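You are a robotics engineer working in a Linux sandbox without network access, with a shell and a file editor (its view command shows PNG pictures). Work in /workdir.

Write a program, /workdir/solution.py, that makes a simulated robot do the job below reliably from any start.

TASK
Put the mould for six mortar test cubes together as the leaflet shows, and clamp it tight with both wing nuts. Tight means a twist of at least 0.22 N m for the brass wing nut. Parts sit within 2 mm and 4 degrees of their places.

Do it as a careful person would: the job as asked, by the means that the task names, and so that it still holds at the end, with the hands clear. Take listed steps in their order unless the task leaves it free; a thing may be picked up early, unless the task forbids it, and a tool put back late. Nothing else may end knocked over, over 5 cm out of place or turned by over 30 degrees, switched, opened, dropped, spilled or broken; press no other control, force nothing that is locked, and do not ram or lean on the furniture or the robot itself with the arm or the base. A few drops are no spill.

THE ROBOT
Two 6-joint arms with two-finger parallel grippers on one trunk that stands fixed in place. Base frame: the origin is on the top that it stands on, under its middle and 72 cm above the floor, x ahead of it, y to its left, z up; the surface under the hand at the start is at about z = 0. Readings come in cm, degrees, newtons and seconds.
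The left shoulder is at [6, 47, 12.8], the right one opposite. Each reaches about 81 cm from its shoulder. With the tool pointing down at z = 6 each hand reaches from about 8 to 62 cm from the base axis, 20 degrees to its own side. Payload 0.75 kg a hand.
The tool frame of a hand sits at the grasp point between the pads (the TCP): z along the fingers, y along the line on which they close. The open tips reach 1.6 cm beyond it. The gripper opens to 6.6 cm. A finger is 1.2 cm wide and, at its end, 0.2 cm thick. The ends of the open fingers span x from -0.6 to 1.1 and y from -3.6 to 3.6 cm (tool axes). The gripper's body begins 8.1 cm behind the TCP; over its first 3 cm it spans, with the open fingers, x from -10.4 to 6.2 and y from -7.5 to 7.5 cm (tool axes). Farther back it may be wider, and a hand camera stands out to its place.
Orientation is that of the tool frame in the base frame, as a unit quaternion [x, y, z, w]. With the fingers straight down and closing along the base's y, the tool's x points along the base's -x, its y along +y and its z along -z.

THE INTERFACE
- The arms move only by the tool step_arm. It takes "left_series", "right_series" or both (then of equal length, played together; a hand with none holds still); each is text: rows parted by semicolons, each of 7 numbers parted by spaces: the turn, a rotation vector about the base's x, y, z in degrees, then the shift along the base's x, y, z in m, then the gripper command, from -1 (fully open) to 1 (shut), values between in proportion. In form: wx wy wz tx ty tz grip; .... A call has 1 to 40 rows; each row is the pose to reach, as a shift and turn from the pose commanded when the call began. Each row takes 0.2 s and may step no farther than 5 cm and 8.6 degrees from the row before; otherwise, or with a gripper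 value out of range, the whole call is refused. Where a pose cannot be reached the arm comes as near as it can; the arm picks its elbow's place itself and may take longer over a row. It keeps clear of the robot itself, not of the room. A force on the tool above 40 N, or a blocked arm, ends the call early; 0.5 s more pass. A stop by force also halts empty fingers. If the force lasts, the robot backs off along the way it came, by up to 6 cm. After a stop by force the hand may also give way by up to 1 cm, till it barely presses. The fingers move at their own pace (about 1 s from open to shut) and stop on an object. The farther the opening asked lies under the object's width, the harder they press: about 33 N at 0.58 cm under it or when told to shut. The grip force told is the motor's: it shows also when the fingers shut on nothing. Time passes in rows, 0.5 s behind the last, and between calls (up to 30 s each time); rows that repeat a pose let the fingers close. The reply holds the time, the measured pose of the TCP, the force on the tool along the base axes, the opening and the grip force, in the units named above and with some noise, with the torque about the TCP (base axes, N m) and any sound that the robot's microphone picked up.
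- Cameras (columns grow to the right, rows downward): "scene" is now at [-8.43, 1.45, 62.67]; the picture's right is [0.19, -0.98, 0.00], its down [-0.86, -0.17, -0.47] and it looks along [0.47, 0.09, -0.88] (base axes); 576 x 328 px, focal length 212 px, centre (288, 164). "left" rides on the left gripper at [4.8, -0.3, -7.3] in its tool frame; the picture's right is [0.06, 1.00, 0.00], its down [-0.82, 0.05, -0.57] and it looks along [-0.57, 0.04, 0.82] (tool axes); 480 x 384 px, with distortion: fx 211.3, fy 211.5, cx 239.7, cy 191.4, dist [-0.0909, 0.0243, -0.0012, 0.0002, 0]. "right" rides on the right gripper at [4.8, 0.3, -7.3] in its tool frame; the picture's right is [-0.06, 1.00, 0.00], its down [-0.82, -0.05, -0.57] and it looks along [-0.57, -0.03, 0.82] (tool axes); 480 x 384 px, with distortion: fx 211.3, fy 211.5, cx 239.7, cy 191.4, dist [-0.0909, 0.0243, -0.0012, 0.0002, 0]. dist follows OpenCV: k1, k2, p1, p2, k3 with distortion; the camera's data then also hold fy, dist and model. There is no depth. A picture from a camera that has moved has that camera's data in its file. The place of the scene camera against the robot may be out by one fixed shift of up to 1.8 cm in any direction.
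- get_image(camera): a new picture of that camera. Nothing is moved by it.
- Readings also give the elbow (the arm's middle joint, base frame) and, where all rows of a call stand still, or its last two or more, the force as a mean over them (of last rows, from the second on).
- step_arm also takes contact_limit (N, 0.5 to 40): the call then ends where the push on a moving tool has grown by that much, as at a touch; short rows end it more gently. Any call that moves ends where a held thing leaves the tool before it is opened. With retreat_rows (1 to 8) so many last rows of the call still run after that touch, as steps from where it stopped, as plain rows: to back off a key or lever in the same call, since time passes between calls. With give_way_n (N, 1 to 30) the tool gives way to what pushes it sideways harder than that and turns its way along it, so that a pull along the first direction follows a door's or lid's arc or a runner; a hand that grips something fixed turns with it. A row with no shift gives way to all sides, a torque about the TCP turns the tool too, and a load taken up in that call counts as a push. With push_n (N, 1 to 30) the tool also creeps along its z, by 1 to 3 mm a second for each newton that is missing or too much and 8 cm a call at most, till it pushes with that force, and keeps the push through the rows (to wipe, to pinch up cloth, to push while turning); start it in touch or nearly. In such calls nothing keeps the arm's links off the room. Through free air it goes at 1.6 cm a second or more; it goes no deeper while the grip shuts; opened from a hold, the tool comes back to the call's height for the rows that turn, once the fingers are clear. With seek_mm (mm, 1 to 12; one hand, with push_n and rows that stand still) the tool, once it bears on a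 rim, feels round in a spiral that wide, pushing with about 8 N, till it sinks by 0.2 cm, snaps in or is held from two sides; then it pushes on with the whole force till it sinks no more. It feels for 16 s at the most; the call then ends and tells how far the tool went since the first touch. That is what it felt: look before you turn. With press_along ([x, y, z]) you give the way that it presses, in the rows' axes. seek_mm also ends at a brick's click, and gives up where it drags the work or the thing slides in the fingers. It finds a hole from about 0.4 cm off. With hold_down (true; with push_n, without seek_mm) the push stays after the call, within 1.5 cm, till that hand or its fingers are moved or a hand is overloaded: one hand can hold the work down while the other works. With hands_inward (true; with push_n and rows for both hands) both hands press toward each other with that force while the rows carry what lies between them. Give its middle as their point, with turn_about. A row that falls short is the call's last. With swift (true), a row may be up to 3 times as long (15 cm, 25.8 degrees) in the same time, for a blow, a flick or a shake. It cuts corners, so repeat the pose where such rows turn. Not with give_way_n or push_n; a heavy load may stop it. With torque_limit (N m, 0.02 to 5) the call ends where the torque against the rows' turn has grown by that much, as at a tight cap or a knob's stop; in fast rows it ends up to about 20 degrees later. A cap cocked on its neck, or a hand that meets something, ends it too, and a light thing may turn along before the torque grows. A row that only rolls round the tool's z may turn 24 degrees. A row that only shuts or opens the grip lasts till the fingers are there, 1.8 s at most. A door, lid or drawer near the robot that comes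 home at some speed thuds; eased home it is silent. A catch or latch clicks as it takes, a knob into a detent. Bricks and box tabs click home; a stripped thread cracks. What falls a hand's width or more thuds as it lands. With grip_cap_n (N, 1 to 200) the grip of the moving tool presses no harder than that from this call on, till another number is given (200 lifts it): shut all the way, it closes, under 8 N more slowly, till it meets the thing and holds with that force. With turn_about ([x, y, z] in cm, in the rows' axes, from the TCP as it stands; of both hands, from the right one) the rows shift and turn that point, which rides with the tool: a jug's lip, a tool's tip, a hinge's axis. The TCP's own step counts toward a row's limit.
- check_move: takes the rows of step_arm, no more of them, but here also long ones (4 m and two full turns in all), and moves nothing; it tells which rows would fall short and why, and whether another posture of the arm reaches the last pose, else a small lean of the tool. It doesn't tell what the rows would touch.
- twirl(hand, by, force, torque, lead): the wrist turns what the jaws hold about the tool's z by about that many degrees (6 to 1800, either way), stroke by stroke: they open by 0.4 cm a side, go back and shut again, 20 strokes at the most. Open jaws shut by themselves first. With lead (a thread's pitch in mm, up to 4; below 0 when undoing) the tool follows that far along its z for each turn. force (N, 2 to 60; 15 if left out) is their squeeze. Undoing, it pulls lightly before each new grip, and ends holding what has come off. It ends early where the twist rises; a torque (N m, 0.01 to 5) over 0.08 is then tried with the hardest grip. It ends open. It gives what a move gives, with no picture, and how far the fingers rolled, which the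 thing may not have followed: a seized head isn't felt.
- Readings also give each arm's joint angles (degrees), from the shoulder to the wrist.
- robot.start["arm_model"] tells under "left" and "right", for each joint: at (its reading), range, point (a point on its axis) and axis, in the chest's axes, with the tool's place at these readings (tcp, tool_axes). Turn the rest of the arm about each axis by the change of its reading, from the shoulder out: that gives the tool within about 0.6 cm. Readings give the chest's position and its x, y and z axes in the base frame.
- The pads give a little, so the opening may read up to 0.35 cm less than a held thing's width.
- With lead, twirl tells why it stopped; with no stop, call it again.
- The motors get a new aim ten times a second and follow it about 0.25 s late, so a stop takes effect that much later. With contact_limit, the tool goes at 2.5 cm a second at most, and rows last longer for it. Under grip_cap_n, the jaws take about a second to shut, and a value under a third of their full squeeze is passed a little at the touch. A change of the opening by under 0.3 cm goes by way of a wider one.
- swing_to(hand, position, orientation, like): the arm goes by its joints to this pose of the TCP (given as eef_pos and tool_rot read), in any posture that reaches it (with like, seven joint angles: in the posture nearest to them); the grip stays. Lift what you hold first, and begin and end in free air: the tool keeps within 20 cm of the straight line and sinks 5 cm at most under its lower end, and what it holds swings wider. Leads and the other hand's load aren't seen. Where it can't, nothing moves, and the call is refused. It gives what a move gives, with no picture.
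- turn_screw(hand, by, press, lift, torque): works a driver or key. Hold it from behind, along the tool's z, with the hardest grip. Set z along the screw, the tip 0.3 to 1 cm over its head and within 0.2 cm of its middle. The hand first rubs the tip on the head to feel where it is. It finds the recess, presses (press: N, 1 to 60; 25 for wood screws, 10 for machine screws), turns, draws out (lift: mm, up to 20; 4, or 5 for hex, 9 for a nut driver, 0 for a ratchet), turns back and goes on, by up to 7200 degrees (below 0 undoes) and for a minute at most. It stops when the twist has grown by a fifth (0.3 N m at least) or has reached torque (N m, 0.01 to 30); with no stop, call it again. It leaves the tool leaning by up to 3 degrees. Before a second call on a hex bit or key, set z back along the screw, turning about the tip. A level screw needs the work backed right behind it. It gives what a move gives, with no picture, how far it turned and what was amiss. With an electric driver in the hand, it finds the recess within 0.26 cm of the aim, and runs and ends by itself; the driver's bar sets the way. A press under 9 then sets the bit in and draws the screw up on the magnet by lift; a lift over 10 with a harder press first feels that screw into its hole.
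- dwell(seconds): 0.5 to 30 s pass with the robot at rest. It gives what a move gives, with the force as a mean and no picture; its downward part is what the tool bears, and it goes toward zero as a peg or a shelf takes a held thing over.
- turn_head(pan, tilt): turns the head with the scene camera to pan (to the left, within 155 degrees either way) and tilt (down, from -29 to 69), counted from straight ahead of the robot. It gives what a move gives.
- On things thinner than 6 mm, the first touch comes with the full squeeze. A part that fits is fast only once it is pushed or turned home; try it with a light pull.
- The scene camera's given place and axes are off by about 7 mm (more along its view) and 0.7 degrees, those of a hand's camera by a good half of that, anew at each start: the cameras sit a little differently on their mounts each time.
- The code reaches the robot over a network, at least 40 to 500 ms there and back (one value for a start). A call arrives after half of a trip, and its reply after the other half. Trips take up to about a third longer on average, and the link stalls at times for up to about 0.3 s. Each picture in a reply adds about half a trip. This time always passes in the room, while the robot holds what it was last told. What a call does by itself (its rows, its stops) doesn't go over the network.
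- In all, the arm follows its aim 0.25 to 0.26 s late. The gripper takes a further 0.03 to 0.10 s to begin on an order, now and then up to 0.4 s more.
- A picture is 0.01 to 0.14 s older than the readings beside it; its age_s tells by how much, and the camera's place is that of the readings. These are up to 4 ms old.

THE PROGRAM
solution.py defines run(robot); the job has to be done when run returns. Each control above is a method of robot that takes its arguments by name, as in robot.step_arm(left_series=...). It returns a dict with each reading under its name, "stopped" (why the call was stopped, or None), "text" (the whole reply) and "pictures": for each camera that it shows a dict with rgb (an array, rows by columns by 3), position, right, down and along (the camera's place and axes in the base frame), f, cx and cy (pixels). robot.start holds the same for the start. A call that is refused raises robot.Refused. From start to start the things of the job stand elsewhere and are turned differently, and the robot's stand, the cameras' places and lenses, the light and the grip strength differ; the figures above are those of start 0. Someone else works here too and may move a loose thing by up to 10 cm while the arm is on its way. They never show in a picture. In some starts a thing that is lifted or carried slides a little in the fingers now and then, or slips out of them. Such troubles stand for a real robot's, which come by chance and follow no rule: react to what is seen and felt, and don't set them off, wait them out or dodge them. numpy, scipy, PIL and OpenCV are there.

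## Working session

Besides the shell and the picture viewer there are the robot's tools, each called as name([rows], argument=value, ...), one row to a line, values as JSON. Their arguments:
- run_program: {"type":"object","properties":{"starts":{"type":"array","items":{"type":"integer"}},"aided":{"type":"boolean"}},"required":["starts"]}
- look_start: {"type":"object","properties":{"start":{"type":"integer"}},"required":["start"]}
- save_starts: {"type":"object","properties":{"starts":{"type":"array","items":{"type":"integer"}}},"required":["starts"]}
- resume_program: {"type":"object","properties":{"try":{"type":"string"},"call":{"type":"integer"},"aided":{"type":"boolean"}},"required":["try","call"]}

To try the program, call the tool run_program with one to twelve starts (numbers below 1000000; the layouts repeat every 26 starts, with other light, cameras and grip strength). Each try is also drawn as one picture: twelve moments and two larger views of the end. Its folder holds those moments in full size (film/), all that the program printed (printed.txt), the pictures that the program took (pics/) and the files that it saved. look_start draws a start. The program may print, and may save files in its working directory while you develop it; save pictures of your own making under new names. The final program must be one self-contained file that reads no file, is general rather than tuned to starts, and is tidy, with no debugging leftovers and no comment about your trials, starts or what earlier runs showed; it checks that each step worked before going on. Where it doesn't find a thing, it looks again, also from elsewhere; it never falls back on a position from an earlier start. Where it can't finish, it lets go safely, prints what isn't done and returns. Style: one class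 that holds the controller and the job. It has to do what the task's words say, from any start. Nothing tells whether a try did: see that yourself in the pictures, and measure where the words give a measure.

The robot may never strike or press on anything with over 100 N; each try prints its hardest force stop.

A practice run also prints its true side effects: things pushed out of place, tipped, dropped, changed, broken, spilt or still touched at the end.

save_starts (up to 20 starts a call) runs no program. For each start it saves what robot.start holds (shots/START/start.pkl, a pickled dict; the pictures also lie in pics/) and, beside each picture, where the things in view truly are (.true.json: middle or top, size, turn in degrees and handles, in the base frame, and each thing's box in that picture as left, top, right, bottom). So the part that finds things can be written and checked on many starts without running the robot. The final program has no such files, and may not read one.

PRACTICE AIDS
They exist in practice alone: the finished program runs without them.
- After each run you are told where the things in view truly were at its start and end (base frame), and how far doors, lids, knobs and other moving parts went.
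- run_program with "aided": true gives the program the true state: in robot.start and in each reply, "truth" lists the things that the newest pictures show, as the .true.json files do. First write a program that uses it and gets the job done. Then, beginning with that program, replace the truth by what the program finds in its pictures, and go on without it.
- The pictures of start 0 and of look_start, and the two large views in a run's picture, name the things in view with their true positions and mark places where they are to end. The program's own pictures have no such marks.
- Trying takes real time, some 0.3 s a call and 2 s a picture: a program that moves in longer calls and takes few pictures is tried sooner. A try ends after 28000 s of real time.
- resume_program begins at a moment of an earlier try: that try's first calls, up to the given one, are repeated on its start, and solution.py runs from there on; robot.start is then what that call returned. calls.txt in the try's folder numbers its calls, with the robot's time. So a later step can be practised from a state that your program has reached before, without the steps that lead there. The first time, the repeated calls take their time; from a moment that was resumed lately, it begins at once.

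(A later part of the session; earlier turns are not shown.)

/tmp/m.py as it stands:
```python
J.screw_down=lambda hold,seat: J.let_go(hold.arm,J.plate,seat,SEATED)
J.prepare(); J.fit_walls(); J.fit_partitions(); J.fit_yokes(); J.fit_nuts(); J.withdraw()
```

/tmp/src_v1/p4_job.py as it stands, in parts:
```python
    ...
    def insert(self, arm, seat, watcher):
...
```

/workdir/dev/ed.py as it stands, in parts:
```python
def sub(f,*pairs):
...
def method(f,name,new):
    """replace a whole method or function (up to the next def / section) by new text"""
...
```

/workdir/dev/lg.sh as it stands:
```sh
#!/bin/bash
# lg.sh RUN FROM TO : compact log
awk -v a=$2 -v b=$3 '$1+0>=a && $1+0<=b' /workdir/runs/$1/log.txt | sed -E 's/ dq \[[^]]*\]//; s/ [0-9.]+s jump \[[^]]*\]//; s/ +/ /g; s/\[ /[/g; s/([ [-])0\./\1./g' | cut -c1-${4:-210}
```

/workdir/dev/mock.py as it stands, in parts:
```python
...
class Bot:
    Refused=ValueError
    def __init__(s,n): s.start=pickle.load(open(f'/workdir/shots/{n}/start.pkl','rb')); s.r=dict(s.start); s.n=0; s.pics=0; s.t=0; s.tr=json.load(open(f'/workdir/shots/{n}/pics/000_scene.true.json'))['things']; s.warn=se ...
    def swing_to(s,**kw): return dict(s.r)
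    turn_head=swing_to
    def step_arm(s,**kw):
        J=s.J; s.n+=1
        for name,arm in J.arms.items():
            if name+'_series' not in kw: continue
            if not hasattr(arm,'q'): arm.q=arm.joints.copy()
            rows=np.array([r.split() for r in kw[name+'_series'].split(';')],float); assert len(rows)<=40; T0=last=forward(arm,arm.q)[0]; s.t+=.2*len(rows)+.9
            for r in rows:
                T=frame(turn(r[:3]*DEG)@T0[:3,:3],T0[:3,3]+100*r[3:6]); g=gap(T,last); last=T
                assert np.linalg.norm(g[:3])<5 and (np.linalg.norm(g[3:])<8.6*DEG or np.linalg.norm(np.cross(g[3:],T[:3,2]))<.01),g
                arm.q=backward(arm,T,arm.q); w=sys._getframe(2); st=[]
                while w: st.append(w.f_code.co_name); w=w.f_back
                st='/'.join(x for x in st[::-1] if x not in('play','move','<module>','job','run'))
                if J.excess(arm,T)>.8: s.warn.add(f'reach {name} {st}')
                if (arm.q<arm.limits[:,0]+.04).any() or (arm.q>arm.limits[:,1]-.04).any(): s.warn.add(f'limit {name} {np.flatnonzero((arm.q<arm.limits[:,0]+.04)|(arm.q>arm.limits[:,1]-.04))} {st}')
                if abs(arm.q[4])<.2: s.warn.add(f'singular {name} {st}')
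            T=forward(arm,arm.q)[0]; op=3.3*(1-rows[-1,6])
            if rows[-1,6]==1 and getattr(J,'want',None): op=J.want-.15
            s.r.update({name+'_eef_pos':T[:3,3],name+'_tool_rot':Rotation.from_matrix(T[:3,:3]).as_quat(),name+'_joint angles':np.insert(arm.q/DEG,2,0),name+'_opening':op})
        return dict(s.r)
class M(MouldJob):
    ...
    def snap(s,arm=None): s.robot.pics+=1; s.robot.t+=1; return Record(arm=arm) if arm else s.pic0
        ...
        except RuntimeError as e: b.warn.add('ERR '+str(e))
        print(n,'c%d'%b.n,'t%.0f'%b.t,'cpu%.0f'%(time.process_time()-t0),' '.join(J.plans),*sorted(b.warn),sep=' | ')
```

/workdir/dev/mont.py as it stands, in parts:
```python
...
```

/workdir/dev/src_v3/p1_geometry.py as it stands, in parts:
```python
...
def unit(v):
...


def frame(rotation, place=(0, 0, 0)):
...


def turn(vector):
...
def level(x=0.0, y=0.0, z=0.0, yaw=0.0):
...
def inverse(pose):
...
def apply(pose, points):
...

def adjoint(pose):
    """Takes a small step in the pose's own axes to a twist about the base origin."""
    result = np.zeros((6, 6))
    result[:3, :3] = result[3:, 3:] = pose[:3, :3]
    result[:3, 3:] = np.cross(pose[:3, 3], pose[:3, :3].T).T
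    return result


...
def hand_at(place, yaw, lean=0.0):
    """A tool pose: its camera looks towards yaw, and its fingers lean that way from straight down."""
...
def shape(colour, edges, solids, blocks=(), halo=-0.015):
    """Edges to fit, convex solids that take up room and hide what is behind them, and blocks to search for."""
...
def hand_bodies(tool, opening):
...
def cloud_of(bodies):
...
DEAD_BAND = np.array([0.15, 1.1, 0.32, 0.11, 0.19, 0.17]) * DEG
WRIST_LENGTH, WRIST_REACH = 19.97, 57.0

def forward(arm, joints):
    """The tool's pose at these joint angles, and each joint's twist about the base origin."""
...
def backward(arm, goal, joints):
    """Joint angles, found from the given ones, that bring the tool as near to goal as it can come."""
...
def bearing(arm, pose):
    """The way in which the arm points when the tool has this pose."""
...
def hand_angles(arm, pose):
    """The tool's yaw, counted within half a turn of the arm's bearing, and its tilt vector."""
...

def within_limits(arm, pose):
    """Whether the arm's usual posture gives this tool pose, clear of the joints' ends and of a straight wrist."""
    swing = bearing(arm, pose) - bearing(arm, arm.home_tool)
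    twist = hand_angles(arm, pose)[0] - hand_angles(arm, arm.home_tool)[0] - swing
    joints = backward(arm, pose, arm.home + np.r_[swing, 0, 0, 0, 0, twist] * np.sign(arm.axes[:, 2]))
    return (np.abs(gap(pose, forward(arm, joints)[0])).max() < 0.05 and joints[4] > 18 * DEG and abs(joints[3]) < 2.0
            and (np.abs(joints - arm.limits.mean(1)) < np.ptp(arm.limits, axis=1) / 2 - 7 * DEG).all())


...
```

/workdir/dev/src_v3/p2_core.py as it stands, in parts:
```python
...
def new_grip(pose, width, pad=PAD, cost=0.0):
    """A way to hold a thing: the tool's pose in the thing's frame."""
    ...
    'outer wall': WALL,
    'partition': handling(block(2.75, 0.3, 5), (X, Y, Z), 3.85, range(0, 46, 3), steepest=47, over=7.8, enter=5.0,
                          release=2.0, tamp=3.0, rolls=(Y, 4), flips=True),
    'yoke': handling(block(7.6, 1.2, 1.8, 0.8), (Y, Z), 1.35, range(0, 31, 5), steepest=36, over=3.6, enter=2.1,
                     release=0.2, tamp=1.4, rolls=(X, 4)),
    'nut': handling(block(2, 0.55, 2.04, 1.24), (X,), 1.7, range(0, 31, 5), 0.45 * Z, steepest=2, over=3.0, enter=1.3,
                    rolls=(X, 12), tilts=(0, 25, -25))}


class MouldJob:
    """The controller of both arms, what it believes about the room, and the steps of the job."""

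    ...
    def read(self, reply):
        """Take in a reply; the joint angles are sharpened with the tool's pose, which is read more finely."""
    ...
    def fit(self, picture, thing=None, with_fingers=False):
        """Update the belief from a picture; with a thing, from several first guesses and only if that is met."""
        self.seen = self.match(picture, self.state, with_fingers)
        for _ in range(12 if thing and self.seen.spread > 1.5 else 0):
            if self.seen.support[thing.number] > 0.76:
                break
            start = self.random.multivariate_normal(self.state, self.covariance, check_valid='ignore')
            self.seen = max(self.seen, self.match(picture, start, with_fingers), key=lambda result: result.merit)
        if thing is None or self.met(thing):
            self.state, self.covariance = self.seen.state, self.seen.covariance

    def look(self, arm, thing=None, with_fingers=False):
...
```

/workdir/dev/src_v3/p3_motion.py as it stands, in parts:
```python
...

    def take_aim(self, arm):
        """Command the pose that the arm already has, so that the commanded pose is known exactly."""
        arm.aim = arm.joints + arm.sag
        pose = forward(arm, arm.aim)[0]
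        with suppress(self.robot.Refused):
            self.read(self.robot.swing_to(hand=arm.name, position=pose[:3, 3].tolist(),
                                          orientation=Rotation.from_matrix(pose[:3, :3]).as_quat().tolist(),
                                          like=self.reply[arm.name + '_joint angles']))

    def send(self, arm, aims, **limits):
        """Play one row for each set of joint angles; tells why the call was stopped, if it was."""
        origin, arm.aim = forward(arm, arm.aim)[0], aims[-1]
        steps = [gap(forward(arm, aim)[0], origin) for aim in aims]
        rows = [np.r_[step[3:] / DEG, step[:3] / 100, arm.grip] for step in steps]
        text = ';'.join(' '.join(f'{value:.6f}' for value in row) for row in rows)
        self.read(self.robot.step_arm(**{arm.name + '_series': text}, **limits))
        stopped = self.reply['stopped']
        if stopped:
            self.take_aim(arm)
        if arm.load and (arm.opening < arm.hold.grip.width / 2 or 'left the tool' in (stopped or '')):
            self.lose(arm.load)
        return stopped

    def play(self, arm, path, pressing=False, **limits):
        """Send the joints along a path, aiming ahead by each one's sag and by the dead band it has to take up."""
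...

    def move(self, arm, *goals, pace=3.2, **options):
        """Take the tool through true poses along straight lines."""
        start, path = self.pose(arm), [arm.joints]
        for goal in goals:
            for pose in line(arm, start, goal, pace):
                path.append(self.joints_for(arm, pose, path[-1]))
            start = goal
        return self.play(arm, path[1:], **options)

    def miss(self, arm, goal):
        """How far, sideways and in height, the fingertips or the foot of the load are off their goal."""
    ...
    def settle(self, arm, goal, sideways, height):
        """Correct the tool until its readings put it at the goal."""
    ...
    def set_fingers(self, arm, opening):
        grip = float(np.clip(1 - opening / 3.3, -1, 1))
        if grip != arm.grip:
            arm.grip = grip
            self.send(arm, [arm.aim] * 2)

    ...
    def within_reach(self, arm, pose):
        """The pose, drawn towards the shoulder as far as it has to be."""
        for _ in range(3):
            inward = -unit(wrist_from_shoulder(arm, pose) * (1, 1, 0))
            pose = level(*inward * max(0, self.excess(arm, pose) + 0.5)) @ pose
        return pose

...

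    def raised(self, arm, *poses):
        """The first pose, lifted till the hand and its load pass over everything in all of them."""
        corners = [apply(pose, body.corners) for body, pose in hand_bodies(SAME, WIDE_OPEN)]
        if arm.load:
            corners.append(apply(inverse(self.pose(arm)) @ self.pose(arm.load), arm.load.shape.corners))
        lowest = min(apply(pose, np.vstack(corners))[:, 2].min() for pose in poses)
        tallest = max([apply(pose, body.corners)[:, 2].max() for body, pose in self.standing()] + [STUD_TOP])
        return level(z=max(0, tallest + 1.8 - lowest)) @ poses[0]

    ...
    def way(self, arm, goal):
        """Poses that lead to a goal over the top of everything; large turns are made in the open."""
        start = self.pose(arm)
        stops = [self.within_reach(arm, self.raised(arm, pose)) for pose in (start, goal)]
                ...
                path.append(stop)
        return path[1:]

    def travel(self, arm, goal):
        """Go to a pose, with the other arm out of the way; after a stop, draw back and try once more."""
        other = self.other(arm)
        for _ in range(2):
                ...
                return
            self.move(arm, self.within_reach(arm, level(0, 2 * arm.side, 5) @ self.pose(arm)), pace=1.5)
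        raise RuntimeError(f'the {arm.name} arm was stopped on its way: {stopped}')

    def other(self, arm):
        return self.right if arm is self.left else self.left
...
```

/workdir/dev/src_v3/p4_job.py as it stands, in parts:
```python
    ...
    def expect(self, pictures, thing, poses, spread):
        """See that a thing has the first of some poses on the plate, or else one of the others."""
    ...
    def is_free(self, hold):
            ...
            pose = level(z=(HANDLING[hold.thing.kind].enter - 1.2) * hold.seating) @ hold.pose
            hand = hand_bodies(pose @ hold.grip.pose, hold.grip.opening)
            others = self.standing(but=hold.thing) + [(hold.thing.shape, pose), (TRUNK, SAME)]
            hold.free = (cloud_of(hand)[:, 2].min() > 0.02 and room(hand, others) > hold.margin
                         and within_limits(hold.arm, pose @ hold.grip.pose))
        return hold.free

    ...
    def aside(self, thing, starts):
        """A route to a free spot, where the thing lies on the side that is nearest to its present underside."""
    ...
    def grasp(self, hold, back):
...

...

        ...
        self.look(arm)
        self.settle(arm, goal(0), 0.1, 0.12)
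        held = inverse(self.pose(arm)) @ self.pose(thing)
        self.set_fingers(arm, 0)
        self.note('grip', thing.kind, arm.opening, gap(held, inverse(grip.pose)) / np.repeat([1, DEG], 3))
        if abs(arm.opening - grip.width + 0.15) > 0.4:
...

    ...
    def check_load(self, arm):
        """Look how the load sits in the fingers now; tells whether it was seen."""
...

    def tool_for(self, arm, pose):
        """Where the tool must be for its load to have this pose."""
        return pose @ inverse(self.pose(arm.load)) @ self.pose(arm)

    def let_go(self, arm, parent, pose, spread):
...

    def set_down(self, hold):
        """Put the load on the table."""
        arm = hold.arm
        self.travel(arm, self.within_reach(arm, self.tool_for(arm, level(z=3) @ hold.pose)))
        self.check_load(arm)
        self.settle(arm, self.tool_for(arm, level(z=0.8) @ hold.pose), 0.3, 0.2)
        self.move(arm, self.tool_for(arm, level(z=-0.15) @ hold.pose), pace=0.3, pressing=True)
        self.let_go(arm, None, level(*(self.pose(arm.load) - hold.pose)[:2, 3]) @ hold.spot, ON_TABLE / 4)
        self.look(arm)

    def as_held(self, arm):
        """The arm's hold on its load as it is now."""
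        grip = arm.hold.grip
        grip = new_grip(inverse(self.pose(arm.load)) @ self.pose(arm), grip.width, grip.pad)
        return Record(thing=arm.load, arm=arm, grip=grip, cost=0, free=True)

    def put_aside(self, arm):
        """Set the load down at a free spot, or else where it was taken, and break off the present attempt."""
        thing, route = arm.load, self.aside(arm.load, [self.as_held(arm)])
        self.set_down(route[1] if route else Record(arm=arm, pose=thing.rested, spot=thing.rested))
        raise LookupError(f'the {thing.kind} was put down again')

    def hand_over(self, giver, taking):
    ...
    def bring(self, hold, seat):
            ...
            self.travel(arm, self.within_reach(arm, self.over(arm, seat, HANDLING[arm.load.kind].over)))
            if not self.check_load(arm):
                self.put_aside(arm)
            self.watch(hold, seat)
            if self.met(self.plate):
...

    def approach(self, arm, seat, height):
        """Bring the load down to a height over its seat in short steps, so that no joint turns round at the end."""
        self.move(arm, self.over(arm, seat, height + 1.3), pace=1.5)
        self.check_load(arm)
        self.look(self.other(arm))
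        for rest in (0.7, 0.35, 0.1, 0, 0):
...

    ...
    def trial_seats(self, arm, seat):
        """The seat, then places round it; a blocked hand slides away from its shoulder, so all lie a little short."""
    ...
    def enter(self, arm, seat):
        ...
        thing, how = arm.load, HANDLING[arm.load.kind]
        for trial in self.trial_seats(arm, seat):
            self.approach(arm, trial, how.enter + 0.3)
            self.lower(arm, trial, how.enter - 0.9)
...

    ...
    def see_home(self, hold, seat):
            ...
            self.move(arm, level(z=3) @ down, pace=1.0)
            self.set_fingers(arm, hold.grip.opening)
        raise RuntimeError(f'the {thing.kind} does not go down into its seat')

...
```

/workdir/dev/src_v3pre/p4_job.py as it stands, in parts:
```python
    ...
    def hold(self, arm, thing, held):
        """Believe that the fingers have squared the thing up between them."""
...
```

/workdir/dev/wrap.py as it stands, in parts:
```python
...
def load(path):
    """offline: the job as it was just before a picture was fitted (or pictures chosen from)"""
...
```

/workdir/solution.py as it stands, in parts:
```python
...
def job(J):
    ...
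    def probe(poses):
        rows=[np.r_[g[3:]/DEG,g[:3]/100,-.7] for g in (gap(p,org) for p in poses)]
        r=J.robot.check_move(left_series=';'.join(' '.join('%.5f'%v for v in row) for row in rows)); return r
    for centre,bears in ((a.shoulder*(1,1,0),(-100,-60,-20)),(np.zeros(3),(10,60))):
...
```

```bash
cd /workdir; grep -c "" runs/023_start*/log.txt | tr '\n' ' '; echo; for r in runs/023_start*; do echo $r; grep NOTMET $r/log.txt | sed -E 's/ [0-9.]+s jump \[[^]]*\]//; s/ +/ /g' | awk '{n=$1; printf "%s ", n} END {print ""}'; grep -c BLOCKED $r/log.txt; done; grep -h "seated?" runs/023_start*/log.txt | awk '{ if ($0 ~ /partition/) print }' | sed -E 's/.*\[ *//; s/\]//' | awk '{printf "%s ", $3} END {print ""}'
```

```text
runs/023_start1/log.txt:750 runs/023_start12/log.txt:767 runs/023_start13/log.txt:733 runs/023_start15/log.txt:888 runs/023_start16/log.txt:541 runs/023_start17/log.txt:801 runs/023_start3/log.txt:752 runs/023_start9/log.txt:527 
runs/023_start1
484 
2
runs/023_start12

0
runs/023_start13

1
runs/023_start15

1
runs/023_start16
486 
0
runs/023_start17

7
runs/023_start3

3
runs/023_start9
15 404 409 410 418 421 422 430 431 433 434 440 441 443 444 452 453 455 456 
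5
0.04 0.04 0.05 0.03 0.01 0.03 0.05 0.02 0.02 0.05 0.04 0.02 0.01 0.04 0.00 0.04 0.06 0.04 0.05 0.03 0.04 0.04 0.04 0.04 0.03 -0.04 0.01 -0.00 0.04 0.04 -0.01 -0.14 0.09 0.02 -0.01 0.03 0.06 0.04 0.02 0.01 -0.01 0.02 -0.06 -0.03 0.04 0.01 0.03 -0.02 0.01 2.69 1.54 0.03 0.03 2.14 -0.02 2.07 -0.06 0.03 0.00 -0.02 0.10 0.05 0.02 0.05 -0.00 0.02 0.10 0.11 
```

```bash
cd /workdir; for r in 12 15; do grep -n "LOST\|chosen\|plan\|EXC\|found\|leads" runs/023_start$r/log.txt | cut -c1-230 | grep -A4 LOST; done; grep "seated?\|lowered" runs/023_start3/log.txt | cut -c1-100 | sed -n 10,50p
```

```text
486:458 t1036 LOST yoke 14 [12.01 -5.13 10.02] ['travel' 'move' 'play' 'play' 'send'] None
490:463 t1049 leads [[  1.00  11.55  -6.03   0.90] [  0.73  11.46  -3.50   0.90] [  0.73  11.47  -9.10   1.20] [  0.55  12.02  -5.14   2.00] [  0.59  10.87  -0.81   0.90] [  0.60  12.47 -11.51   1.20] [  0.46  10.21   1.78   1.20]
497:471 t1071 found [[ 1.00 11.70 -5.77  1.86] [ 1.00 11.72 -5.69  1.44] [ 1.00 11.25 -5.71  1.61] [ 1.00 11.61 -6.04  2.16]]
500:471 t1071 chosen True 0.86 [-0.12 -0.99 -0.01 11.53  0.99 -0.12  0.00 -5.92 -0.00 -0.01  1.00  0.06]
502:472 t1071 plan yoke right 19.94 2.40 0.00 right 20.00 2.40 0.00 False [40.00  4.00  0.00]
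325:303 t584 LOST partition 7 [ 27.52 -11.98   9.96] ['travel' 'move' 'play' 'play' 'send'] None
329:308 t596 leads [[  0.55  27.52 -12.00   2.00] [  0.73  17.67  -2.51   2.75] [  0.73  19.63   1.28   2.50] [  0.68   0.59   4.19   2.50] [  0.67  -1.72   4.04   2.50] [  0.67  47.85  47.25   2.75] [  0.64  57.35  45.44   2.50]]
336:316 t615 found [[  0.68  27.64 -12.00   3.71] [  0.63  27.38 -12.22   7.00] [  0.62  27.76 -12.12   5.31] [  0.62  28.35 -11.89   2.73]]
339:316 t615 chosen True 0.86 [  1.00  -0.01   0.00  27.61   0.01   1.00   0.02 -12.23  -0.00  -0.02   1.00   0.37]
340:316 t615 plan partition right 19.70 5.50 0.00 right 20.97 5.50 0.00 True [22.63 10.93  1.03]
--
575:543 t1030 LOST nut 15 [ 3.64 31.13  0.01] ['fit_nuts' 'mount_all' 'mount' 'fetch' 'take'] None
579:548 t1045 leads [[ 0.75  3.26 30.55  2.00] [ 0.55  3.64 31.13  2.00] [ 0.51  2.86 32.34  0.76] [ 0.37  4.91 31.32  0.76] [ 0.23  4.72 29.12  1.14] [ 0.16  4.15 34.12  0.76] [ 0.10  2.16 29.10  0.76]]
586:555 t1060 found [[ 0.90  3.76 31.04  1.81] [ 0.87  3.41 31.50  1.51] [ 0.87  3.70 30.75  1.35] [ 0.85  3.45 30.95  1.41]]
589:555 t1060 chosen True 0.88 [ 0.42  0.91  0.01  3.60 -0.91  0.42 -0.01 31.10 -0.01  0.00  1.00 -0.07]
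590:555 t1060 plan nut left 0.73 4.00 0.00 left 0.05 4.00 0.00 True [25.22  2.76  7.03]
620:586 t1114 LOST nut 15 [ 3.54 31.20 -0.04] ['fit_nuts' 'mount_all' 'mount' 'fetch' 'take'] None
624:591 t1127 leads [[ 0.76  3.23 30.53  2.00] [ 0.55  3.54 31.19  2.00] [ 0.53  3.95 32.23  0.76] [ 0.33  5.06 30.30  0.76] [ 0.20  1.86 32.85  1.14] [ 0.19  3.55 28.69  0.76] [ 0.17  3.47 34.43  0.76]]
631:598 t1142 found [[ 0.90  3.86 30.90  1.61] [ 0.88  3.62 31.39  1.94] [ 0.88  3.71 30.72  1.32] [ 0.87  3.47 31.42  1.42]]
634:598 t1142 chosen True 0.85 [ 0.41  0.91  0.00  3.61 -0.91  0.41 -0.02 31.12 -0.02  0.00  1.00 -0.09]
635:598 t1142 plan nut left 1.17 4.00 0.00 left 0.04 4.00 0.00 True [25.22  2.77  7.03]
665:629 t1201 LOST nut 15 [ 3.62 31.17 -0.04] ['fit_nuts' 'mount_all' 'mount' 'fetch' 'take'] None
669:634 t1215 leads [[ 0.76  3.23 30.54  2.00] [ 0.55  3.61 31.16  2.00] [ 0.53  3.91 32.26  0.76] [ 0.32  5.04 30.30  0.76] [ 0.19  1.87 33.06  1.14] [ 0.17  3.28 28.49  1.14] [ 0.15  3.54 34.50  0.76]]
676:641 t1229 found [[ 0.91  3.75 31.06  1.83] [ 0.88  3.74 30.78  1.40] [ 0.87  3.47 31.45  1.55] [ 0.85  3.62 31.47  1.37]]
679:641 t1229 chosen True 0.87 [ 0.41  0.91  0.01  3.60 -0.91  0.41 -0.02 31.12 -0.02 -0.01  1.00 -0.09]
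680:641 t1229 plan nut left 1.30 4.00 0.00 left 0.04 4.00 0.00 True [25.22  2.78  7.03]
710:672 t1288 LOST nut 15 [ 3.61 31.17 -0.04] ['fit_nuts' 'mount_all' 'mount' 'fetch' 'take'] None
713:676 t1301 leads [[ 0.77  3.62 31.15  1.14] [ 0.55  3.61 31.15  2.00] [ 0.32  3.17 33.32  1.14] [ 0.26  4.39 29.09  1.14] [ 0.19  5.80 30.83  0.76] [ 0.18  2.24 29.46  0.76] [ 0.11  1.55 31.83  0.76]]
720:683 t1316 found [[ 0.89  3.86 30.88  1.57] [ 0.88  3.40 31.38  1.42] [ 0.88  3.64 31.44  1.82] [ 0.87  3.67 30.81  1.44]]
723:683 t1316 chosen True 0.87 [-0.42 -0.91  0.01  3.54  0.91 -0.42 -0.00 31.07  0.01  0.01  1.00 -0.04]
724:683 t1316 plan nut left 0.64 4.00 0.00 left 0.04 4.00 0.00 True [25.22  2.79  7.03]
754:716 t1384 LOST nut 15 [ 3.68 31.16 -0.04] ['fit_nuts' 'mount_all' 'mount' 'fetch' 'take'] None
757:719 t1390 leads [[ 0.77  3.23 30.58  2.00] [ 0.55  3.69 31.16  2.00] [ 0.53  3.98 32.26  0.76] [ 0.31  5.06 30.26  0.76] [ 0.20  3.46 28.76  0.76] [ 0.19  1.79 31.98  0.76] [ 0.17  2.60 34.07  0.76]]
764:726 t1406 found [[ 0.90  3.84 30.98  1.68] [ 0.88  3.68 30.83  1.49] [ 0.87  3.54 31.46  1.54] [ 0.85  3.61 30.79  1.45]]
767:726 t1406 chosen True 0.87 [-0.41 -0.91  0.01  3.63  0.91 -0.41 -0.01 31.14  0.02  0.00  1.00 -0.02]
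768:726 t1406 plan nut left 1.03 4.00 0.00 left 0.04 4.00 0.00 True [25.22  2.80  7.03]
798:759 t1478 LOST nut 15 [ 3.67 31.17 -0.02] ['fit_nuts' 'mount_all' 'mount' 'fetch' 'take'] None
801:762 t1484 leads [[ 0.77  3.27 30.54  2.00] [ 0.55  3.67 31.18  2.00] [ 0.53  4.05 32.20  0.76] [ 0.29  5.06 30.15  0.76] [ 0.20  1.89 32.88  1.14] [ 0.15  3.40 28.70  0.76] [ 0.15  3.52 34.36  0.76]]
808:769 t1500 found [[ 0.89  3.82 31.03  1.87] [ 0.87  3.76 30.69  1.35] [ 0.87  3.99 30.85  1.38] [ 0.86  3.50 31.40  1.57]]
811:769 t1500 chosen True 0.87 [ 0.42  0.91  0.00  3.54 -0.91  0.42 -0.01 31.10 -0.01  0.00  1.00 -0.15]
812:769 t1500 plan nut left 0.63 4.00 0.00 left 0.03 4.00 0.00 True [25.22  2.80  7.03]
842:800 t1560 LOST nut 15 [ 3.66 31.16 -0.09] ['fit_nuts' 'mount_all' 'mount' 'fetch' 'take'] None
845:804 t1573 leads [[ 0.76  3.27 30.56  2.00] [ 0.55  3.66 31.15  2.00] [ 0.53  3.93 32.30  0.76] [ 0.28  4.96 29.88  0.76] [ 0.20  2.01 33.32  1.14] [ 0.13  2.93 28.77  0.76] [ 0.12  1.44 30.64  0.76]]
852:811 t1588 found [[ 0.88  3.73 31.17  1.94] [ 0.87  3.87 30.73  1.33] [ 0.87  3.42 31.31  1.51] [ 0.86  3.86 30.95  1.39]]
855:811 t1588 chosen True 0.88 [ 0.42  0.91  0.01  3.63 -0.91  0.42 -0.02 31.14 -0.02  0.00  1.00 -0.11]
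856:811 t1588 plan nut left 0.93 4.00 0.00 left 0.03 4.00 0.00 True [25.22  2.81  7.03]
886:842 t1650 LOST nut 15 [ 3.63 31.18 -0.05] ['fit_nuts' 'mount_all' 'mount' 'fetch' 'take'] None
147 t353 lowered 4.10 [ 0.01  0.01  4.12  0.09 -0.13 -0.03]
149 t358 lowered 2.10 [-0.07 -0.03  2.11  0.50  0.26  0.22]
153 t363 seated? partition [-0.05 -0.04  0.01  0.18 -0.11 -0.03]
181 t427 lowered 4.10 [-0.05 -0.01  4.46 -1.76  1.87  0.27]
183 t434 lowered 2.40 [-0.02 -0.07  2.66  0.48  0.62  0.01]
187 t440 seated? partition [-0.02 -0.06  2.69 -0.21 -0.05 -0.17]
194 t467 seated? partition [-0.04 -0.04  1.54 -0.58 -0.09 -0.14]
201 t496 seated? partition [-0.01 -0.04  0.03  0.15 -0.03 -0.05]
225 t554 lowered 4.10 [-0.05 -0.01  4.64 -1.26  1.60  0.60]
233 t577 lowered 4.10 [-0.14 -0.02  4.21 -0.99 -0.23  0.45]
235 t588 lowered 2.40 [-0.02 -0.05  2.17  0.60 -0.03  0.21]
239 t593 seated? partition [-0.01 -0.06  0.03  0.11 -0.06 -0.01]
263 t644 lowered 4.10 [-0.12 -0.05  4.26  0.47  0.27 -0.23]
265 t655 lowered 2.30 [-0.16 -0.07  2.43  0.82 -0.10  0.12]
269 t667 seated? partition [-0.16 -0.04  2.14 -0.09 -0.22  0.05]
276 t694 seated? partition [-0.00 -0.04 -0.02  0.31  0.07 -0.11]
300 t752 lowered 4.10 [-0.17 -0.01  4.06 -0.50  0.61 -0.07]
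302 t757 lowered 2.10 [-0.18 -0.08  2.16  0.11  0.13 -0.17]
306 t763 seated? partition [-0.15 -0.07  2.07  0.05 -0.19  0.11]
313 t791 seated? partition [ 0.01 -0.06 -0.06 -0.23  0.01 -0.01]
337 t842 lowered 4.10 [-0.09 -0.18  4.85 -4.36  0.67 -0.03]
345 t857 lowered 4.10 [-0.15  0.05  4.33 -0.06  0.35 -0.13]
347 t870 lowered 2.10 [-0.05  0.07  2.06  0.10  0.12 -0.05]
351 t875 seated? partition [-0.04 -0.03  0.03  0.19 -0.11  0.04]
376 t930 lowered 4.10 [-0.11 -0.12  4.86 -3.11  0.57 -0.11]
384 t944 lowered 4.10 [-0.06  0.02  4.15  0.34  0.17  0.20]
386 t956 lowered 2.20 [-0.03 -0.01  2.31  0.35 -0.21  0.05]
390 t961 seated? partition [ 0.01 -0.04  0.00  0.19 -0.02  0.05]
414 t1016 lowered 4.10 [-0.03  0.02  4.18  0.48 -0.08 -0.04]
416 t1028 lowered 2.00 [-0.06 -0.01  1.97  1.05  0.04 -0.14]
420 t1033 seated? partition [ 0.04 -0.03 -0.02  0.35  0.03  0.07]
446 t1091 lowered 1.20 [-0.04  0.03  1.11  0.19 -0.14  0.36]
448 t1095 lowered 0.30 [-0.06 -0.02  0.23 -0.06 -0.14  0.24]
452 t1100 seated? yoke [-0.06 -0.02 -0.02 -0.02  0.06 -0.01]
506 t1232 lowered 1.20 [-0.02  0.05  1.25  0.32 -0.06 -0.09]
508 t1236 lowered 0.40 [-0.06 -0.02  0.39  0.06  0.13 -0.07]
512 t1242 seated? yoke [-0.01 -0.00  0.02 -0.03  0.02  0.01]
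539 t1298 lowered 0.40 [-0.05  0.04  0.76 -1.06  0.11  0.39]
678 t1651 lowered 0.40 [-0.01 -0.03  0.73 -0.93 -0.32 -0.17]
```

```bash
cd /workdir; dev/lg.sh 023_start17 329 420 200 | grep "offset\|lowered\|BLOCK\|plan\|grip\| P " | cut -c1-130
```

```text
329 t695 plan partition right 26.95 5.50 .00 right 26.99 5.50 .00 True [22.93 13.58 1.02]
338 t713 grip partition 5.41 [-.03 -.04 .05 .04 -.18 -.06]
353 t739 offset [.02 -.04 5.38 -.16 -.02 -.02]
354 t742 mv r 10 P at [22.94 13.59 10.98] err [.04 .29 .86 1.16 -.40 .02] F [4.20 15.30 14.80] 
355 t742 lowered 4.10 [.15 .25 4.98 -.54 -1.03 -.31]
355 t742 BLOCKED
361 t750 offset [.05 -.02 5.37 .08 .06 -.15]
362 t753 mv r 10 P at [22.98 13.50 10.97] err [.05 .16 .89 .99 -.52 .23] F [3.80 11.70 10.40] 
363 t753 lowered 4.10 [.15 .38 5.00 1.18 -.47 -.01]
363 t753 BLOCKED
369 t765 offset [.03 .02 5.70 .27 -.09 -.07]
370 t768 mv r 11 P at [23.02 13.32 11.01] err [.11 .13 .92 .76 -.35 -.01] F [-.30 -.40 9.20] 
371 t768 lowered 4.10 [.23 .29 5.02 1.17 -.24 -.13]
371 t768 BLOCKED
377 t779 offset [-.04 -.01 5.64 -.16 .07 -.02]
378 t782 mv r 11 P at [22.95 13.56 10.86] err [-.08 .27 .77 .72 -.04 .21] F [2.30 10.80 13.10] 
379 t782 lowered 4.10 [-.03 .14 4.90 -2.73 .07 .42]
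379 t782 BLOCKED
385 t791 offset [.00 -.05 5.48 .10 -.07 .10]
386 t794 mv r 10 P at [22.78 13.19 10.89] err [-.01 .07 .90 .76 -.32 -.11] F [1.90 2.80 9.70] 
387 t794 lowered 4.10 [.12 .12 4.98 -1.26 -.27 .02]
387 t794 BLOCKED
393 t805 offset [-.01 -.05 5.54 -.00 .07 -.24]
394 t808 mv r 10 P at [22.93 13.37 10.96] err [.05 .25 .98 .84 -.18 -.12] F [1.10 7.50 11.50] 
395 t808 lowered 4.10 [.13 .40 5.05 .75 -.00 -.11]
395 t808 BLOCKED
402 t820 offset [.03 -.01 5.37 -.09 -.20 .15]
403 t823 mv r 10 P at [23.11 13.16 10.93] err [.18 .32 .94 1.14 -.67 .03] F [1.60 5.80 10.70] 
404 t823 lowered 4.10 [.31 .50 5.04 1.30 -.63 .38]
404 t823 BLOCKED
412 t837 offset [-.12 -.04 5.22 -.20 .19 .19]
413 t839 mv r 9 P at [22.77 12.99 10.14] err [.05 .05 .17 .16 .06 -.06] F [2.10 3.50 5.60] 
414 t839 lowered 4.10 [.14 .14 4.23 -.61 .10 -.04]
415 t852 mv r 13 P at [22.74 13.09 8.41] err [-.10 .06 .32 -.09 .05 .06] F [1.30 2.00 7.60] 
416 t852 lowered 2.20 [-.10 .17 2.45 -3.03 .37 .89]
420 t864 plan partition left 24.09 5.50 .00 left 24.01 5.50 .00 True [23.85 19.09 1.03]
```

```bash
cd /workdir; dev/lg.sh 023_start17 340 356 260; cat dev/show.py; ls runs/023_start17/ov | sed -n 150,260p | grep jpg | tr '\n' ' '
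```

```text
340 t716 mv r 7 at [33.12 -12.95 7.46] err [-.06 .04 -.17 -.17 .00 .19] F [-1.20 .10 -12.10] 
341 t716 see r pl0:63/27 pa8:84/106 mi10:50/26 ou12:77/75 r-held [-.09 .02 .12 .99 7.61 .46] 
342 t720 mv l 11 at [22.91 28.07 21.83] err [-.09 .07 -.16 .35 .42 .10] F [-7.00 7.40 -8.10] 
343 t725 mv r 22 at [22.71 13.00 13.28] err [-.18 -.03 -.54 -.33 -.07 -.30] F [1.40 .90 4.10] 
344 t725 see r pa4:81/98 pa5:79/21 pa8:84/128 mi10:87/120 ou11:87/103 ou12:85/137 nu15:73/18 nu16:87/37 r-held [-.06 -.01 .06 .03 3.24 .12] 
345 t729 mv l 11 at [21.99 33.60 13.04] err [-.02 .04 .01 .25 -.11 .15] F [-1.00 -2.10 3.20] 
346 t729 see l pl0:83/72 pa5:81/21 pa8:84/31 mi10:83/57 ou11:79/82 ou12:74/51 nu15:66/57 nu16:86/36 r-held [-.06 -.02 .06 -.31 3.22 -.22] 
347 t732 mv r 2 at [22.81 13.10 12.39] err [-.03 -.02 -.24 -.10 .12 .08] F [-6.80 -26.50 -6.30] 
348 t732 see r pa4:82/95 pa5:76/19 pa8:82/128 mi10:85/111 ou11:86/100 ou12:86/131 nu16:86/37 r-held [.04 -.00 -.00 -.08 1.13 .08] 
349 t732 see l pl0:88/71 pa5:83/21 pa8:85/30 mi10:84/54 ou11:79/82 ou12:75/51 yo14:72/12 nu15:68/57 nu16:86/35 r-held [.05 .00 -.02 .10 .94 .22] 
350 t735 mv r 6 at [22.86 13.31 11.94] err [-.05 .01 -.08 .20 -.45 -.12] F [-6.90 -24.60 -5.30] 
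351 t736 mv r 2 at [22.96 13.30 11.66] err [.05 -.00 -.01 -.17 .07 -.18] F [-6.30 -19.70 -3.40] 
352 t738 mv r 2 at [22.77 13.31 11.40] err [-.13 .01 -.03 -.13 .17 .19] F [7.80 24.50 1.20] 
353 t739 mv r 2 at [22.92 13.27 11.41] err [.02 -.03 .08 -.16 .00 -.03] F [2.10 6.60 -3.40] 
353 t739 offset [.02 -.04 5.38 -.16 -.02 -.02]
354 t742 mv r 10 P at [22.94 13.59 10.98] err [.04 .29 .86 1.16 -.40 .02] F [4.20 15.30 14.80] 
355 t742 see r pa4:76/81 pa5:82/13 pa8:78/130 mi10:86/108 ou11:87/103 ou12:87/119 nu16:88/38 r-held [.10 .02 -.08 .94 2.87 .19] 
355 t742 lowered 4.10 [.15 .25 4.98 -.54 -1.03 -.31]
355 t742 BLOCKED
356 t745 mv r 6 at [22.98 13.38 11.83] err [.03 .05 -.76 -.46 .12 -.16] F [-.30 1.70 -9.30] 
"""show.py RUN 'n1,n2' cols scale [crop x0,y0,x1,y1 in the upright 2x overlay]"""
import sys,cv2,numpy as np; sys.path.insert(0,'/workdir/dev')
from mont import mont
r=sys.argv[1]; ns=[int(x) for x in sys.argv[2].split(',')]
ims=[cv2.imread(f'/workdir/runs/{r}/ov/{n:04d}.jpg') for n in ns]
ims=[np.pad(i,((0,max(0,768-i.shape[0])),(0,0),(0,0)))[:,(i.shape[1]-960)//2:][:,:960] for i in ims]
if len(sys.argv)>5: x0,y0,x1,y1=eval(sys.argv[5]); ims=[i[y0:y1,x0:x1] for i in ims]
mont(ims,int(sys.argv[3]),float(sys.argv[4]),labels=ns)
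0205.jpg 0210.jpg 0212.jpg 0214.jpg 0216.jpg 0218.jpg 0219.jpg 0224.jpg 0226.jpg 0229.jpg 0230.jpg 0233.jpg 0235.jpg 0238.jpg 0241.jpg 0243.jpg 0245.jpg 0247.jpg 0249.jpg 0250.jpg 0257.jpg 0259.jpg 0262.jpg 0263.jpg 0265.jpg 0267.jpg 0269.jpg 0273.jpg 0275.jpg 0278.jpg 0280.jpg 0282.jpg 0283.jpg 0289.jpg 0291.jpg 0294.jpg 0295.jpg 0297.jpg 0299.jpg 0301.jpg 0308.jpg 0310.jpg 0313.jpg 0315.jpg 0317.jpg 0318.jpg 0323.jpg 0325.jpg 0328.jpg 0329.jpg 0331.jpg 0333.jpg 0336.jpg 0339.jpg 0341.jpg 0344.jpg 0346.jpg 
```

```bash
cd /workdir; cat > /tmp/e.py <<'E'
from ed import *
sub('p2',"(X, Y, Z), 3.85, range(0, 46, 3)","(X, Y, Z), 3.5, range(0, 46, 3)",
"(Y, Z), 1.35, range(0, 31, 5)","(Y, Z), 1.05, range(0, 31, 5)",
"""                    rolls=(X, 12), tilts=(0, 25, -25))}
""","""                    rolls=(X, 12), tilts=(0, 25, -25))}
HANDLING['nut'].other += [new_grip(hand_at(0.75 * Z, (half_turn + yaw) * DEG, lean * DEG) @ level(*-PAD), 1.6,
                                   cost=20 + abs(yaw) / 3)
                          for half_turn, yaw, lean in product((0, 180), range(-30, 31, 15), range(-30, 31, 15))]
""",
"""        for _ in range(12 if thing and self.seen.spread > 1.5 else 0):
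            if self.seen.support[thing.number] > 0.76:
                break
""","""        for tries in range(12 if thing and self.seen.spread > 1.5 else 0):
            if self.seen.support[thing.number] > 0.76 or tries > 2 and thing is not self.plate and self.met(thing):
                break
""")
method('p3','take_aim','''
    def swing(self, arm, joints):
        """Go by the joints to these angles; the commanded pose is then known exactly."""
        pose = forward(arm, joints + arm.sag)[0]
        with suppress(self.robot.Refused):
            self.read(self.robot.swing_to(hand=arm.name, position=pose[:3, 3].tolist(),
                                          orientation=Rotation.from_matrix(pose[:3, :3]).as_quat().tolist(),
                                          like=np.insert(joints / DEG, 2, 0).tolist()))
            arm.aim = joints + arm.sag

    def take_aim(self, arm):
        """Command the pose that the arm already has."""
        arm.aim = arm.joints + arm.sag
        self.swing(arm, arm.joints)

    @staticmethod
    def series(arm, aims, grip):
        """The robot's rows that lead the commanded pose through sets of joint angles."""
        origin = forward(arm, arm.aim)[0]
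        steps = [gap(forward(arm, aim)[0], origin) for aim in aims]
        rows = [np.r_[step[3:] / DEG, step[:3] / 100, grip] for step in steps]
        return {arm.name + '_series': ';'.join(' '.join(f'{value:.6f}' for value in row) for row in rows)}
''')
sub('p3',"""        origin, arm.aim = forward(arm, arm.aim)[0], aims[-1]
        steps = [gap(forward(arm, aim)[0], origin) for aim in aims]
        rows = [np.r_[step[3:] / DEG, step[:3] / 100, arm.grip] for step in steps]
        text = ';'.join(' '.join(f'{value:.6f}' for value in row) for row in rows)
        self.read(self.robot.step_arm(**{arm.name + '_series': text}, **limits))
        stopped = self.reply['stopped']
""","""        self.read(self.robot.step_arm(**self.series(arm, aims, arm.grip), **limits))
        arm.aim, stopped = aims[-1], self.reply['stopped']
""",
"""        grip = float(np.clip(1 - opening / 3.3, -1, 1))
        if grip != arm.grip:
            arm.grip = grip
""","""        if grip_command(opening) != arm.grip:
            arm.grip = grip_command(opening)
""",
'''    def move(self, arm, *goals, pace=3.2, **options):
        """Take the tool through true poses along straight lines."""
''','''    def path(self, arm, goals, pace):
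        """Joint angles that take the tool through true poses along straight lines."""
''',
"""        return self.play(arm, path[1:], **options)
""","""        return path[1:]

    def move(self, arm, *goals, pace=3.2, **options):
        return self.play(arm, self.path(arm, goals, pace), **options)
""",
'''        """The pose, drawn towards the shoulder as far as it has to be."""
''','''        """The pose, drawn towards the shoulder or away from it as far as it has to be."""
        outward = (pose[:3, 3] - arm.shoulder) * (1, 1, 0)
        pose = level(*unit(outward) * max(0, NEAREST - np.linalg.norm(outward))) @ pose
''',
'''    def raised(self, arm, *poses):
''','''    def clear_of_base(self, arm, pose, opening, margin):
        """Whether the robot lets the hand come this near to the arm's own base, and nearer by a margin."""
        if np.hypot(*(cloud_of(hand_bodies(pose, opening)) - arm.shoulder)[:, :2].T).min() > 13.5:
            return True
        pose = level(*unit((arm.shoulder - pose[:3, 3]) * (1, 1, 0)) * margin) @ pose
        path = self.path(arm, [frame(pose[:3, :3], (27, 28 * arm.side, 20)), level(z=8) @ pose, pose], 5)
        aims = [joints + arm.sag for joints in path[::-3][::-1]]
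        return self.robot.check_move(**self.series(arm, aims, grip_command(opening)))['every row is in reach']

    def raised(self, arm, *poses):
''',
"""            self.move(arm, self.within_reach(arm, level(0, 2 * arm.side, 5) @ self.pose(arm)), pace=1.5)
""","""            self.move(arm, self.within_reach(arm, level(0, 2 * arm.side, 5) @ self.pose(arm)), pace=1.5)
            if not usual_posture(arm, arm.joints):
                self.swing(arm, backward(arm, hand_at((27, 28 * arm.side, 26), -55 * DEG * arm.side), arm.home))
""")
sub('p1',"WRIST_LENGTH, WRIST_REACH = 19.97, 57.0","WRIST_LENGTH, WRIST_REACH, NEAREST = 19.97, 57.0, 17.5")
method('p1','within_limits','''
def usual_posture(arm, joints):
    """Whether the joints are clear of their ends, and the wrist is bent the usual way."""
    return (joints[4] > 18 * DEG and abs(joints[3]) < 2.0
            and (np.abs(joints - arm.limits.mean(1)) < np.ptp(arm.limits, axis=1) / 2 - 7 * DEG).all())


def within_limits(arm, pose):
    """Whether the arm's usual posture gives this tool pose."""
    swing = bearing(arm, pose) - bearing(arm, arm.home_tool)
    twist = hand_angles(arm, pose)[0] - hand_angles(arm, arm.home_tool)[0] - swing
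    joints = backward(arm, pose, arm.home + np.r_[swing, 0, 0, 0, 0, twist] * np.sign(arm.axes[:, 2]))
    return np.abs(gap(pose, forward(arm, joints)[0])).max() < 0.05 and usual_posture(arm, joints)


def grip_command(opening):
    return float(np.clip(1 - opening / 3.3, -1, 1))
''')
sub('p4',"""            hand = hand_bodies(pose @ hold.grip.pose, hold.grip.opening)
""","""            tool = pose @ hold.grip.pose
            hand = hand_bodies(tool, hold.grip.opening)
""",
"""                         and within_limits(hold.arm, pose @ hold.grip.pose))
""","""                         and within_limits(hold.arm, tool)
                         and self.clear_of_base(hold.arm, tool, hold.grip.opening, 0.4 + 2 * hold.margin))
""",
"""        self.settle(arm, goal(0), 0.1, 0.12)
""","""        self.settle(arm, goal(0), 0.1, 0.12)
        if max(self.miss(arm, goal(0))) > 0.5:
            return False
""",
'''    def tool_for(self, arm, pose):
''','''    def check_grip(self, arm):
        """Put the load aside if it does not show in the fingers, or has swung round in them."""
        if not self.check_load(arm) or angle_between(self.as_held(arm).grip.pose, arm.hold.grip.pose) > 15 * DEG:
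            self.put_aside(arm)

    def tool_for(self, arm, pose):
''',
"""            if not self.check_load(arm):
                self.put_aside(arm)
""","""            self.check_grip(arm)
""",
"""height + 1.3), pace=1.5)
        self.check_load(arm)
""","""height + 1.3), pace=1.5)
        self.check_grip(arm)
""",
"""        for trial in self.trial_seats(arm, seat):
""","""        for trial in 2 * list(self.trial_seats(arm, seat)):
""",
"""        thing, route = arm.load, self.aside(arm.load, [self.as_held(arm)])
        self.set_down(route[1] if route else Record(arm=arm, pose=thing.rested, spot=thing.rested))
""","""        thing, planned = arm.load, Record(arm=arm, grip=arm.hold.grip, cost=100, free=True)
        route = self.aside(thing, [self.as_held(arm), planned])
        self.set_down(route[1] if route else Record(arm=arm, grip=planned.grip, pose=thing.rested, spot=thing.rested))
""",
"""        self.set_fingers(arm, hold.grip.opening)
        self.expect([self.snap(arm)], hold.thing""","""        self.set_fingers(arm, HANDLING['nut'].usual[0].opening)
        self.expect([self.snap(arm)], hold.thing""")
method('p4','set_down','''
    def set_down(self, hold):
        """Put the load on the table; where it has swung round in the fingers, the table turns it back."""
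        arm, planned = hold.arm, hold.pose @ hold.grip.pose

        def goal():
            """The tool's pose at the end, and how far the load would then hang under the table."""
            tool = self.tool_for(arm, hold.pose)
            if angle_between(tool, planned) > 10 * DEG:
                tool = frame(planned[:3, :3], apply(tool, hold.grip.pad)) @ level(*-hold.grip.pad)
            corners = apply(tool @ inverse(self.pose(arm)) @ self.pose(arm.load), arm.load.shape.corners)
            return tool, max(0, -corners[:, 2].min())

        tool, hanging = goal()
        self.travel(arm, self.within_reach(arm, level(z=3 + hanging) @ tool))
        self.check_load(arm)
        tool, hanging = goal()
        self.settle(arm, level(z=0.8 + hanging) @ tool, 0.3, 0.2)
        self.move(arm, level(z=-0.15) @ tool, pace=0.3, pressing=True)
        self.let_go(arm, None, level(*(self.pose(arm) - tool)[:2, 3]) @ hold.spot, ON_TABLE / 4)
        self.look(arm)
''')
sub('p1','''def adjoint(pose):''','''def angle_between(pose, other):
    return np.linalg.norm(gap(pose, other)[3:])


def adjoint(pose):''')
s=open('/workdir/dev/mock.py').read()
if 'check_move' not in s:
    s=s.replace("    turn_head=swing_to\n","""    turn_head=swing_to
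    def check_move(s,**kw):
        (k,text),=kw.items(); arm=s.J.arms[k[:-7]]; rows=np.array([r.split() for r in text.split(';')],float); assert len(rows)<=40; r=rows[-1]; T0=forward(arm,arm.aim)[0]; s.checks=getattr(s,'checks',0)+1
        T=frame(turn(r[:3]*DEG)@T0[:3,:3],T0[:3,3]+100*r[3:6]); o=1.65*(1-r[6])
        p=apply(T,np.array([(.3,o+.5,1),(.3,-o-.5,1),(1.5,7.5,-8.1),(1.5,-7.5,-8.1),(4,0,-8),(-9,0,-8.1)]))
        return {'every row is in reach':(np.hypot(*(p-arm.shoulder)[:,:2].T)>np.interp(p[:,2],(8,11,16),(11.5,9.5,7.5))).all()}
""").replace("'c%d'%b.n,","'c%d'%b.n,'k%d'%getattr(b,'checks',0),")
    open('/workdir/dev/mock.py','w').write(s)
E
PYTHONPATH=dev python3 /tmp/e.py; (python3 dev/mock.py '[0,15,9,1,3,5,7,11,13,17,19,21,23]' "$(cat /tmp/m.py)" > /tmp/o1 2>&1 &  python3 dev/mock.py '[24,4,2,6,8,10,12,14,16,18,20,22,25]' "$(cat /tmp/m.py)" > /tmp/o2 2>&1; wait); cat /tmp/o1 /tmp/o2 | cut -c1-260
```

```text
Still running in the background as job /tmp/bash_jobs.1000/8c7ac4ade33b (pid 5543).
```

```bash
cat /tmp/bash_jobs.1000/8c7ac4ade33b/stdout /tmp/bash_jobs.1000/8c7ac4ade33b/stderr
```

```text
0 | c313 | k11 | t1061 | cpu40 | l0 l0 l0 r0 r9 r24 l21 r0 r0 r15 r30 r0 r0>14,0 l0 l0 l20>14,-0 r0
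15 | c298 | k7 | t1025 | cpu32 | l0 l0 l0 r12 l18 l6 l0 r6 r21 l15 l3 r0 r10>12,10 l0 l0 l0 | reach right prepare/survey/overviews/travel
9 | c327 | k14 | t1103 | cpu41 | l0 l0 l0 r0 r0 r0 r12 r0 r0 r0 r9 r0 r0>34,0 l0 l10>34,-0 l0 l0>34,0 r0
1 | c309 | k7 | t1041 | cpu35 | l0 l0 l0 r0 r0 r0 r12 r0 r0 r0 r6 r0 r0>34,0 l0 l0 l0>34,0 r0 | reach left prepare/survey/overviews/travel
3 | c312 | k2 | t1059 | cpu38 | l0 l0 l0 r0 r0 r6 r21 r0 r0 r0 r12 r0 r0>12,-4 l0 l0 l0>12,-0 r0 | reach left prepare/survey/overviews/travel
5 | c311 | k8 | t1061 | cpu35 | l0 l0 l10 r0 r0 r12 r24 r0 r0 r6 r21 r0 r0>14,0 l0 l0 l0>16,0 r0 | reach left prepare/survey/overviews/travel
7 | c312 | k0 | t1059 | cpu34 | l0 l0 l10 r0 r0 r12 r27 r0 r0 r6 r21 r0 r0>16,0 l0 l0 l0>18,0 r0
11 | c296 | k9 | t1007 | cpu30 | l0 l0 l0 r12 r27 l24 l12 r3 r18 r33 l21 r0 r0>16,0 l0 l0 l0
13 | c312 | k6 | t1060 | cpu35 | l0 l0 l0 r0 r0 r0 r15 r0 r0 r0 r15 r0 r0>38,-2 l10 l0 l0>36,0 r0
17 | c297 | k1 | t1018 | cpu31 | l0 l0 l0 r0 r15 l24 l12 r0 r12 r27 l21 r0 r0>12,-14 l20 l0 l0
19 | c310 | k4 | t1046 | cpu34 | l0 l0 l0 r0 r0 r12 l21 r0 r0 r3 r18 r0 r10>36,2 l0 l0 l0>36,0 r0
21 | c312 | k2 | t1061 | cpu35 | l0 l0 l10 r0 r0 r9 r24 r0 r0 r0 r15 r0 r0>12,-6 l0 l0 l0>18,0 r0 | reach left prepare/survey/overviews/travel
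23 | c311 | k0 | t1059 | cpu35 | l0 l0 l10 r0 r0 r6 r21 r0 r0 r0 r15 r0 r0>12,-6 l0 l0 l0>16,0 r0
24 | c309 | k22 | t1048 | cpu43 | l0 l0 l0 r6 r21 l24 l12 r0 r12 r27 l21 r0 r0>12,0 l0 l0 l5*>14,0 r0 | reach right prepare/survey/overviews/travel
4 | c298 | k1 | t1020 | cpu31 | l0 l0 l0 r0 r15 l24 l12 r0 r12 r27 l21 r0 r0>12,-14 l20 l0 l0
2 | c311 | k0 | t1056 | cpu35 | l0 l0 l15 r0 r0 r12 r27 r0 r0 r6 r18 r0 r0>16,0 l0 l0 l0>18,0 r0
6 | c296 | k1 | t1003 | cpu29 | l0 l0 l0 r3 r18 l24 l12 r0 r12 r24 l21 r0 r0>14,0 l0 l0 l0
8 | c314 | k25 | t1065 | cpu38 | l0 l0 l0 r0 r3 r18 l21 r0 r0 r12 r27 r0 r0>12,0 l0 l0 l0>12,-0 r0
10 | c311 | k2 | t1057 | cpu35 | l0 l0 l15 r0 r0 r9 r24 r0 r0 r3 r18 r0 r0>16,0 l0 l0 l0>18,-0 r0
12 | c315 | k5 | t1072 | cpu36 | l0 l0 l0 r0 r0 r3 r18 r0 r0 r0 r12 r0 r0>12,-6 l0 l0 l0>12,0 r0
14 | c310 | k17 | t1052 | cpu36 | l0 l0 l5 r0 r0 r12 r27 r0 r0 r6 r21 r0 r0>16,0 l0 l0 l0>16,0 r0
16 | c311 | k9 | t1050 | cpu38 | l0 l0 l0 r0 r3 r18 l21 r0 r0 r12 r27 r0 r10>36,2 l0 l0 l0>36,0 r0
18 | c312 | k10 | t1057 | cpu37 | l0 l0 l0 r0 r0 r3 r18 r0 r0 r0 r15 r0 r0>38,-2 l10 l0 l0>12,2 r0
20 | c311 | k1 | t1055 | cpu38 | l0 l0 l0 r0 r0 r6 r21 r0 r0 r0 r12 r0 r0>12,0 l0 l0 l0>12,0 r0
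22 | c327 | k5 | t1105 | cpu41 | l0 l0 l10 r0 r0 r12 r27 r0 r0 r3 r18 r0 r0>16,0 l0 l10>18,0 l0 l0>18,-0 r0
25 | c311 | k11 | t1055 | cpu36 | l0 l0 l0 r0 r0 r12 r24 r0 r0 r0 r15 r0 r0>12,0 l0 l0 l0>14,0 r0 | reach left prepare/survey/overviews/travel
```

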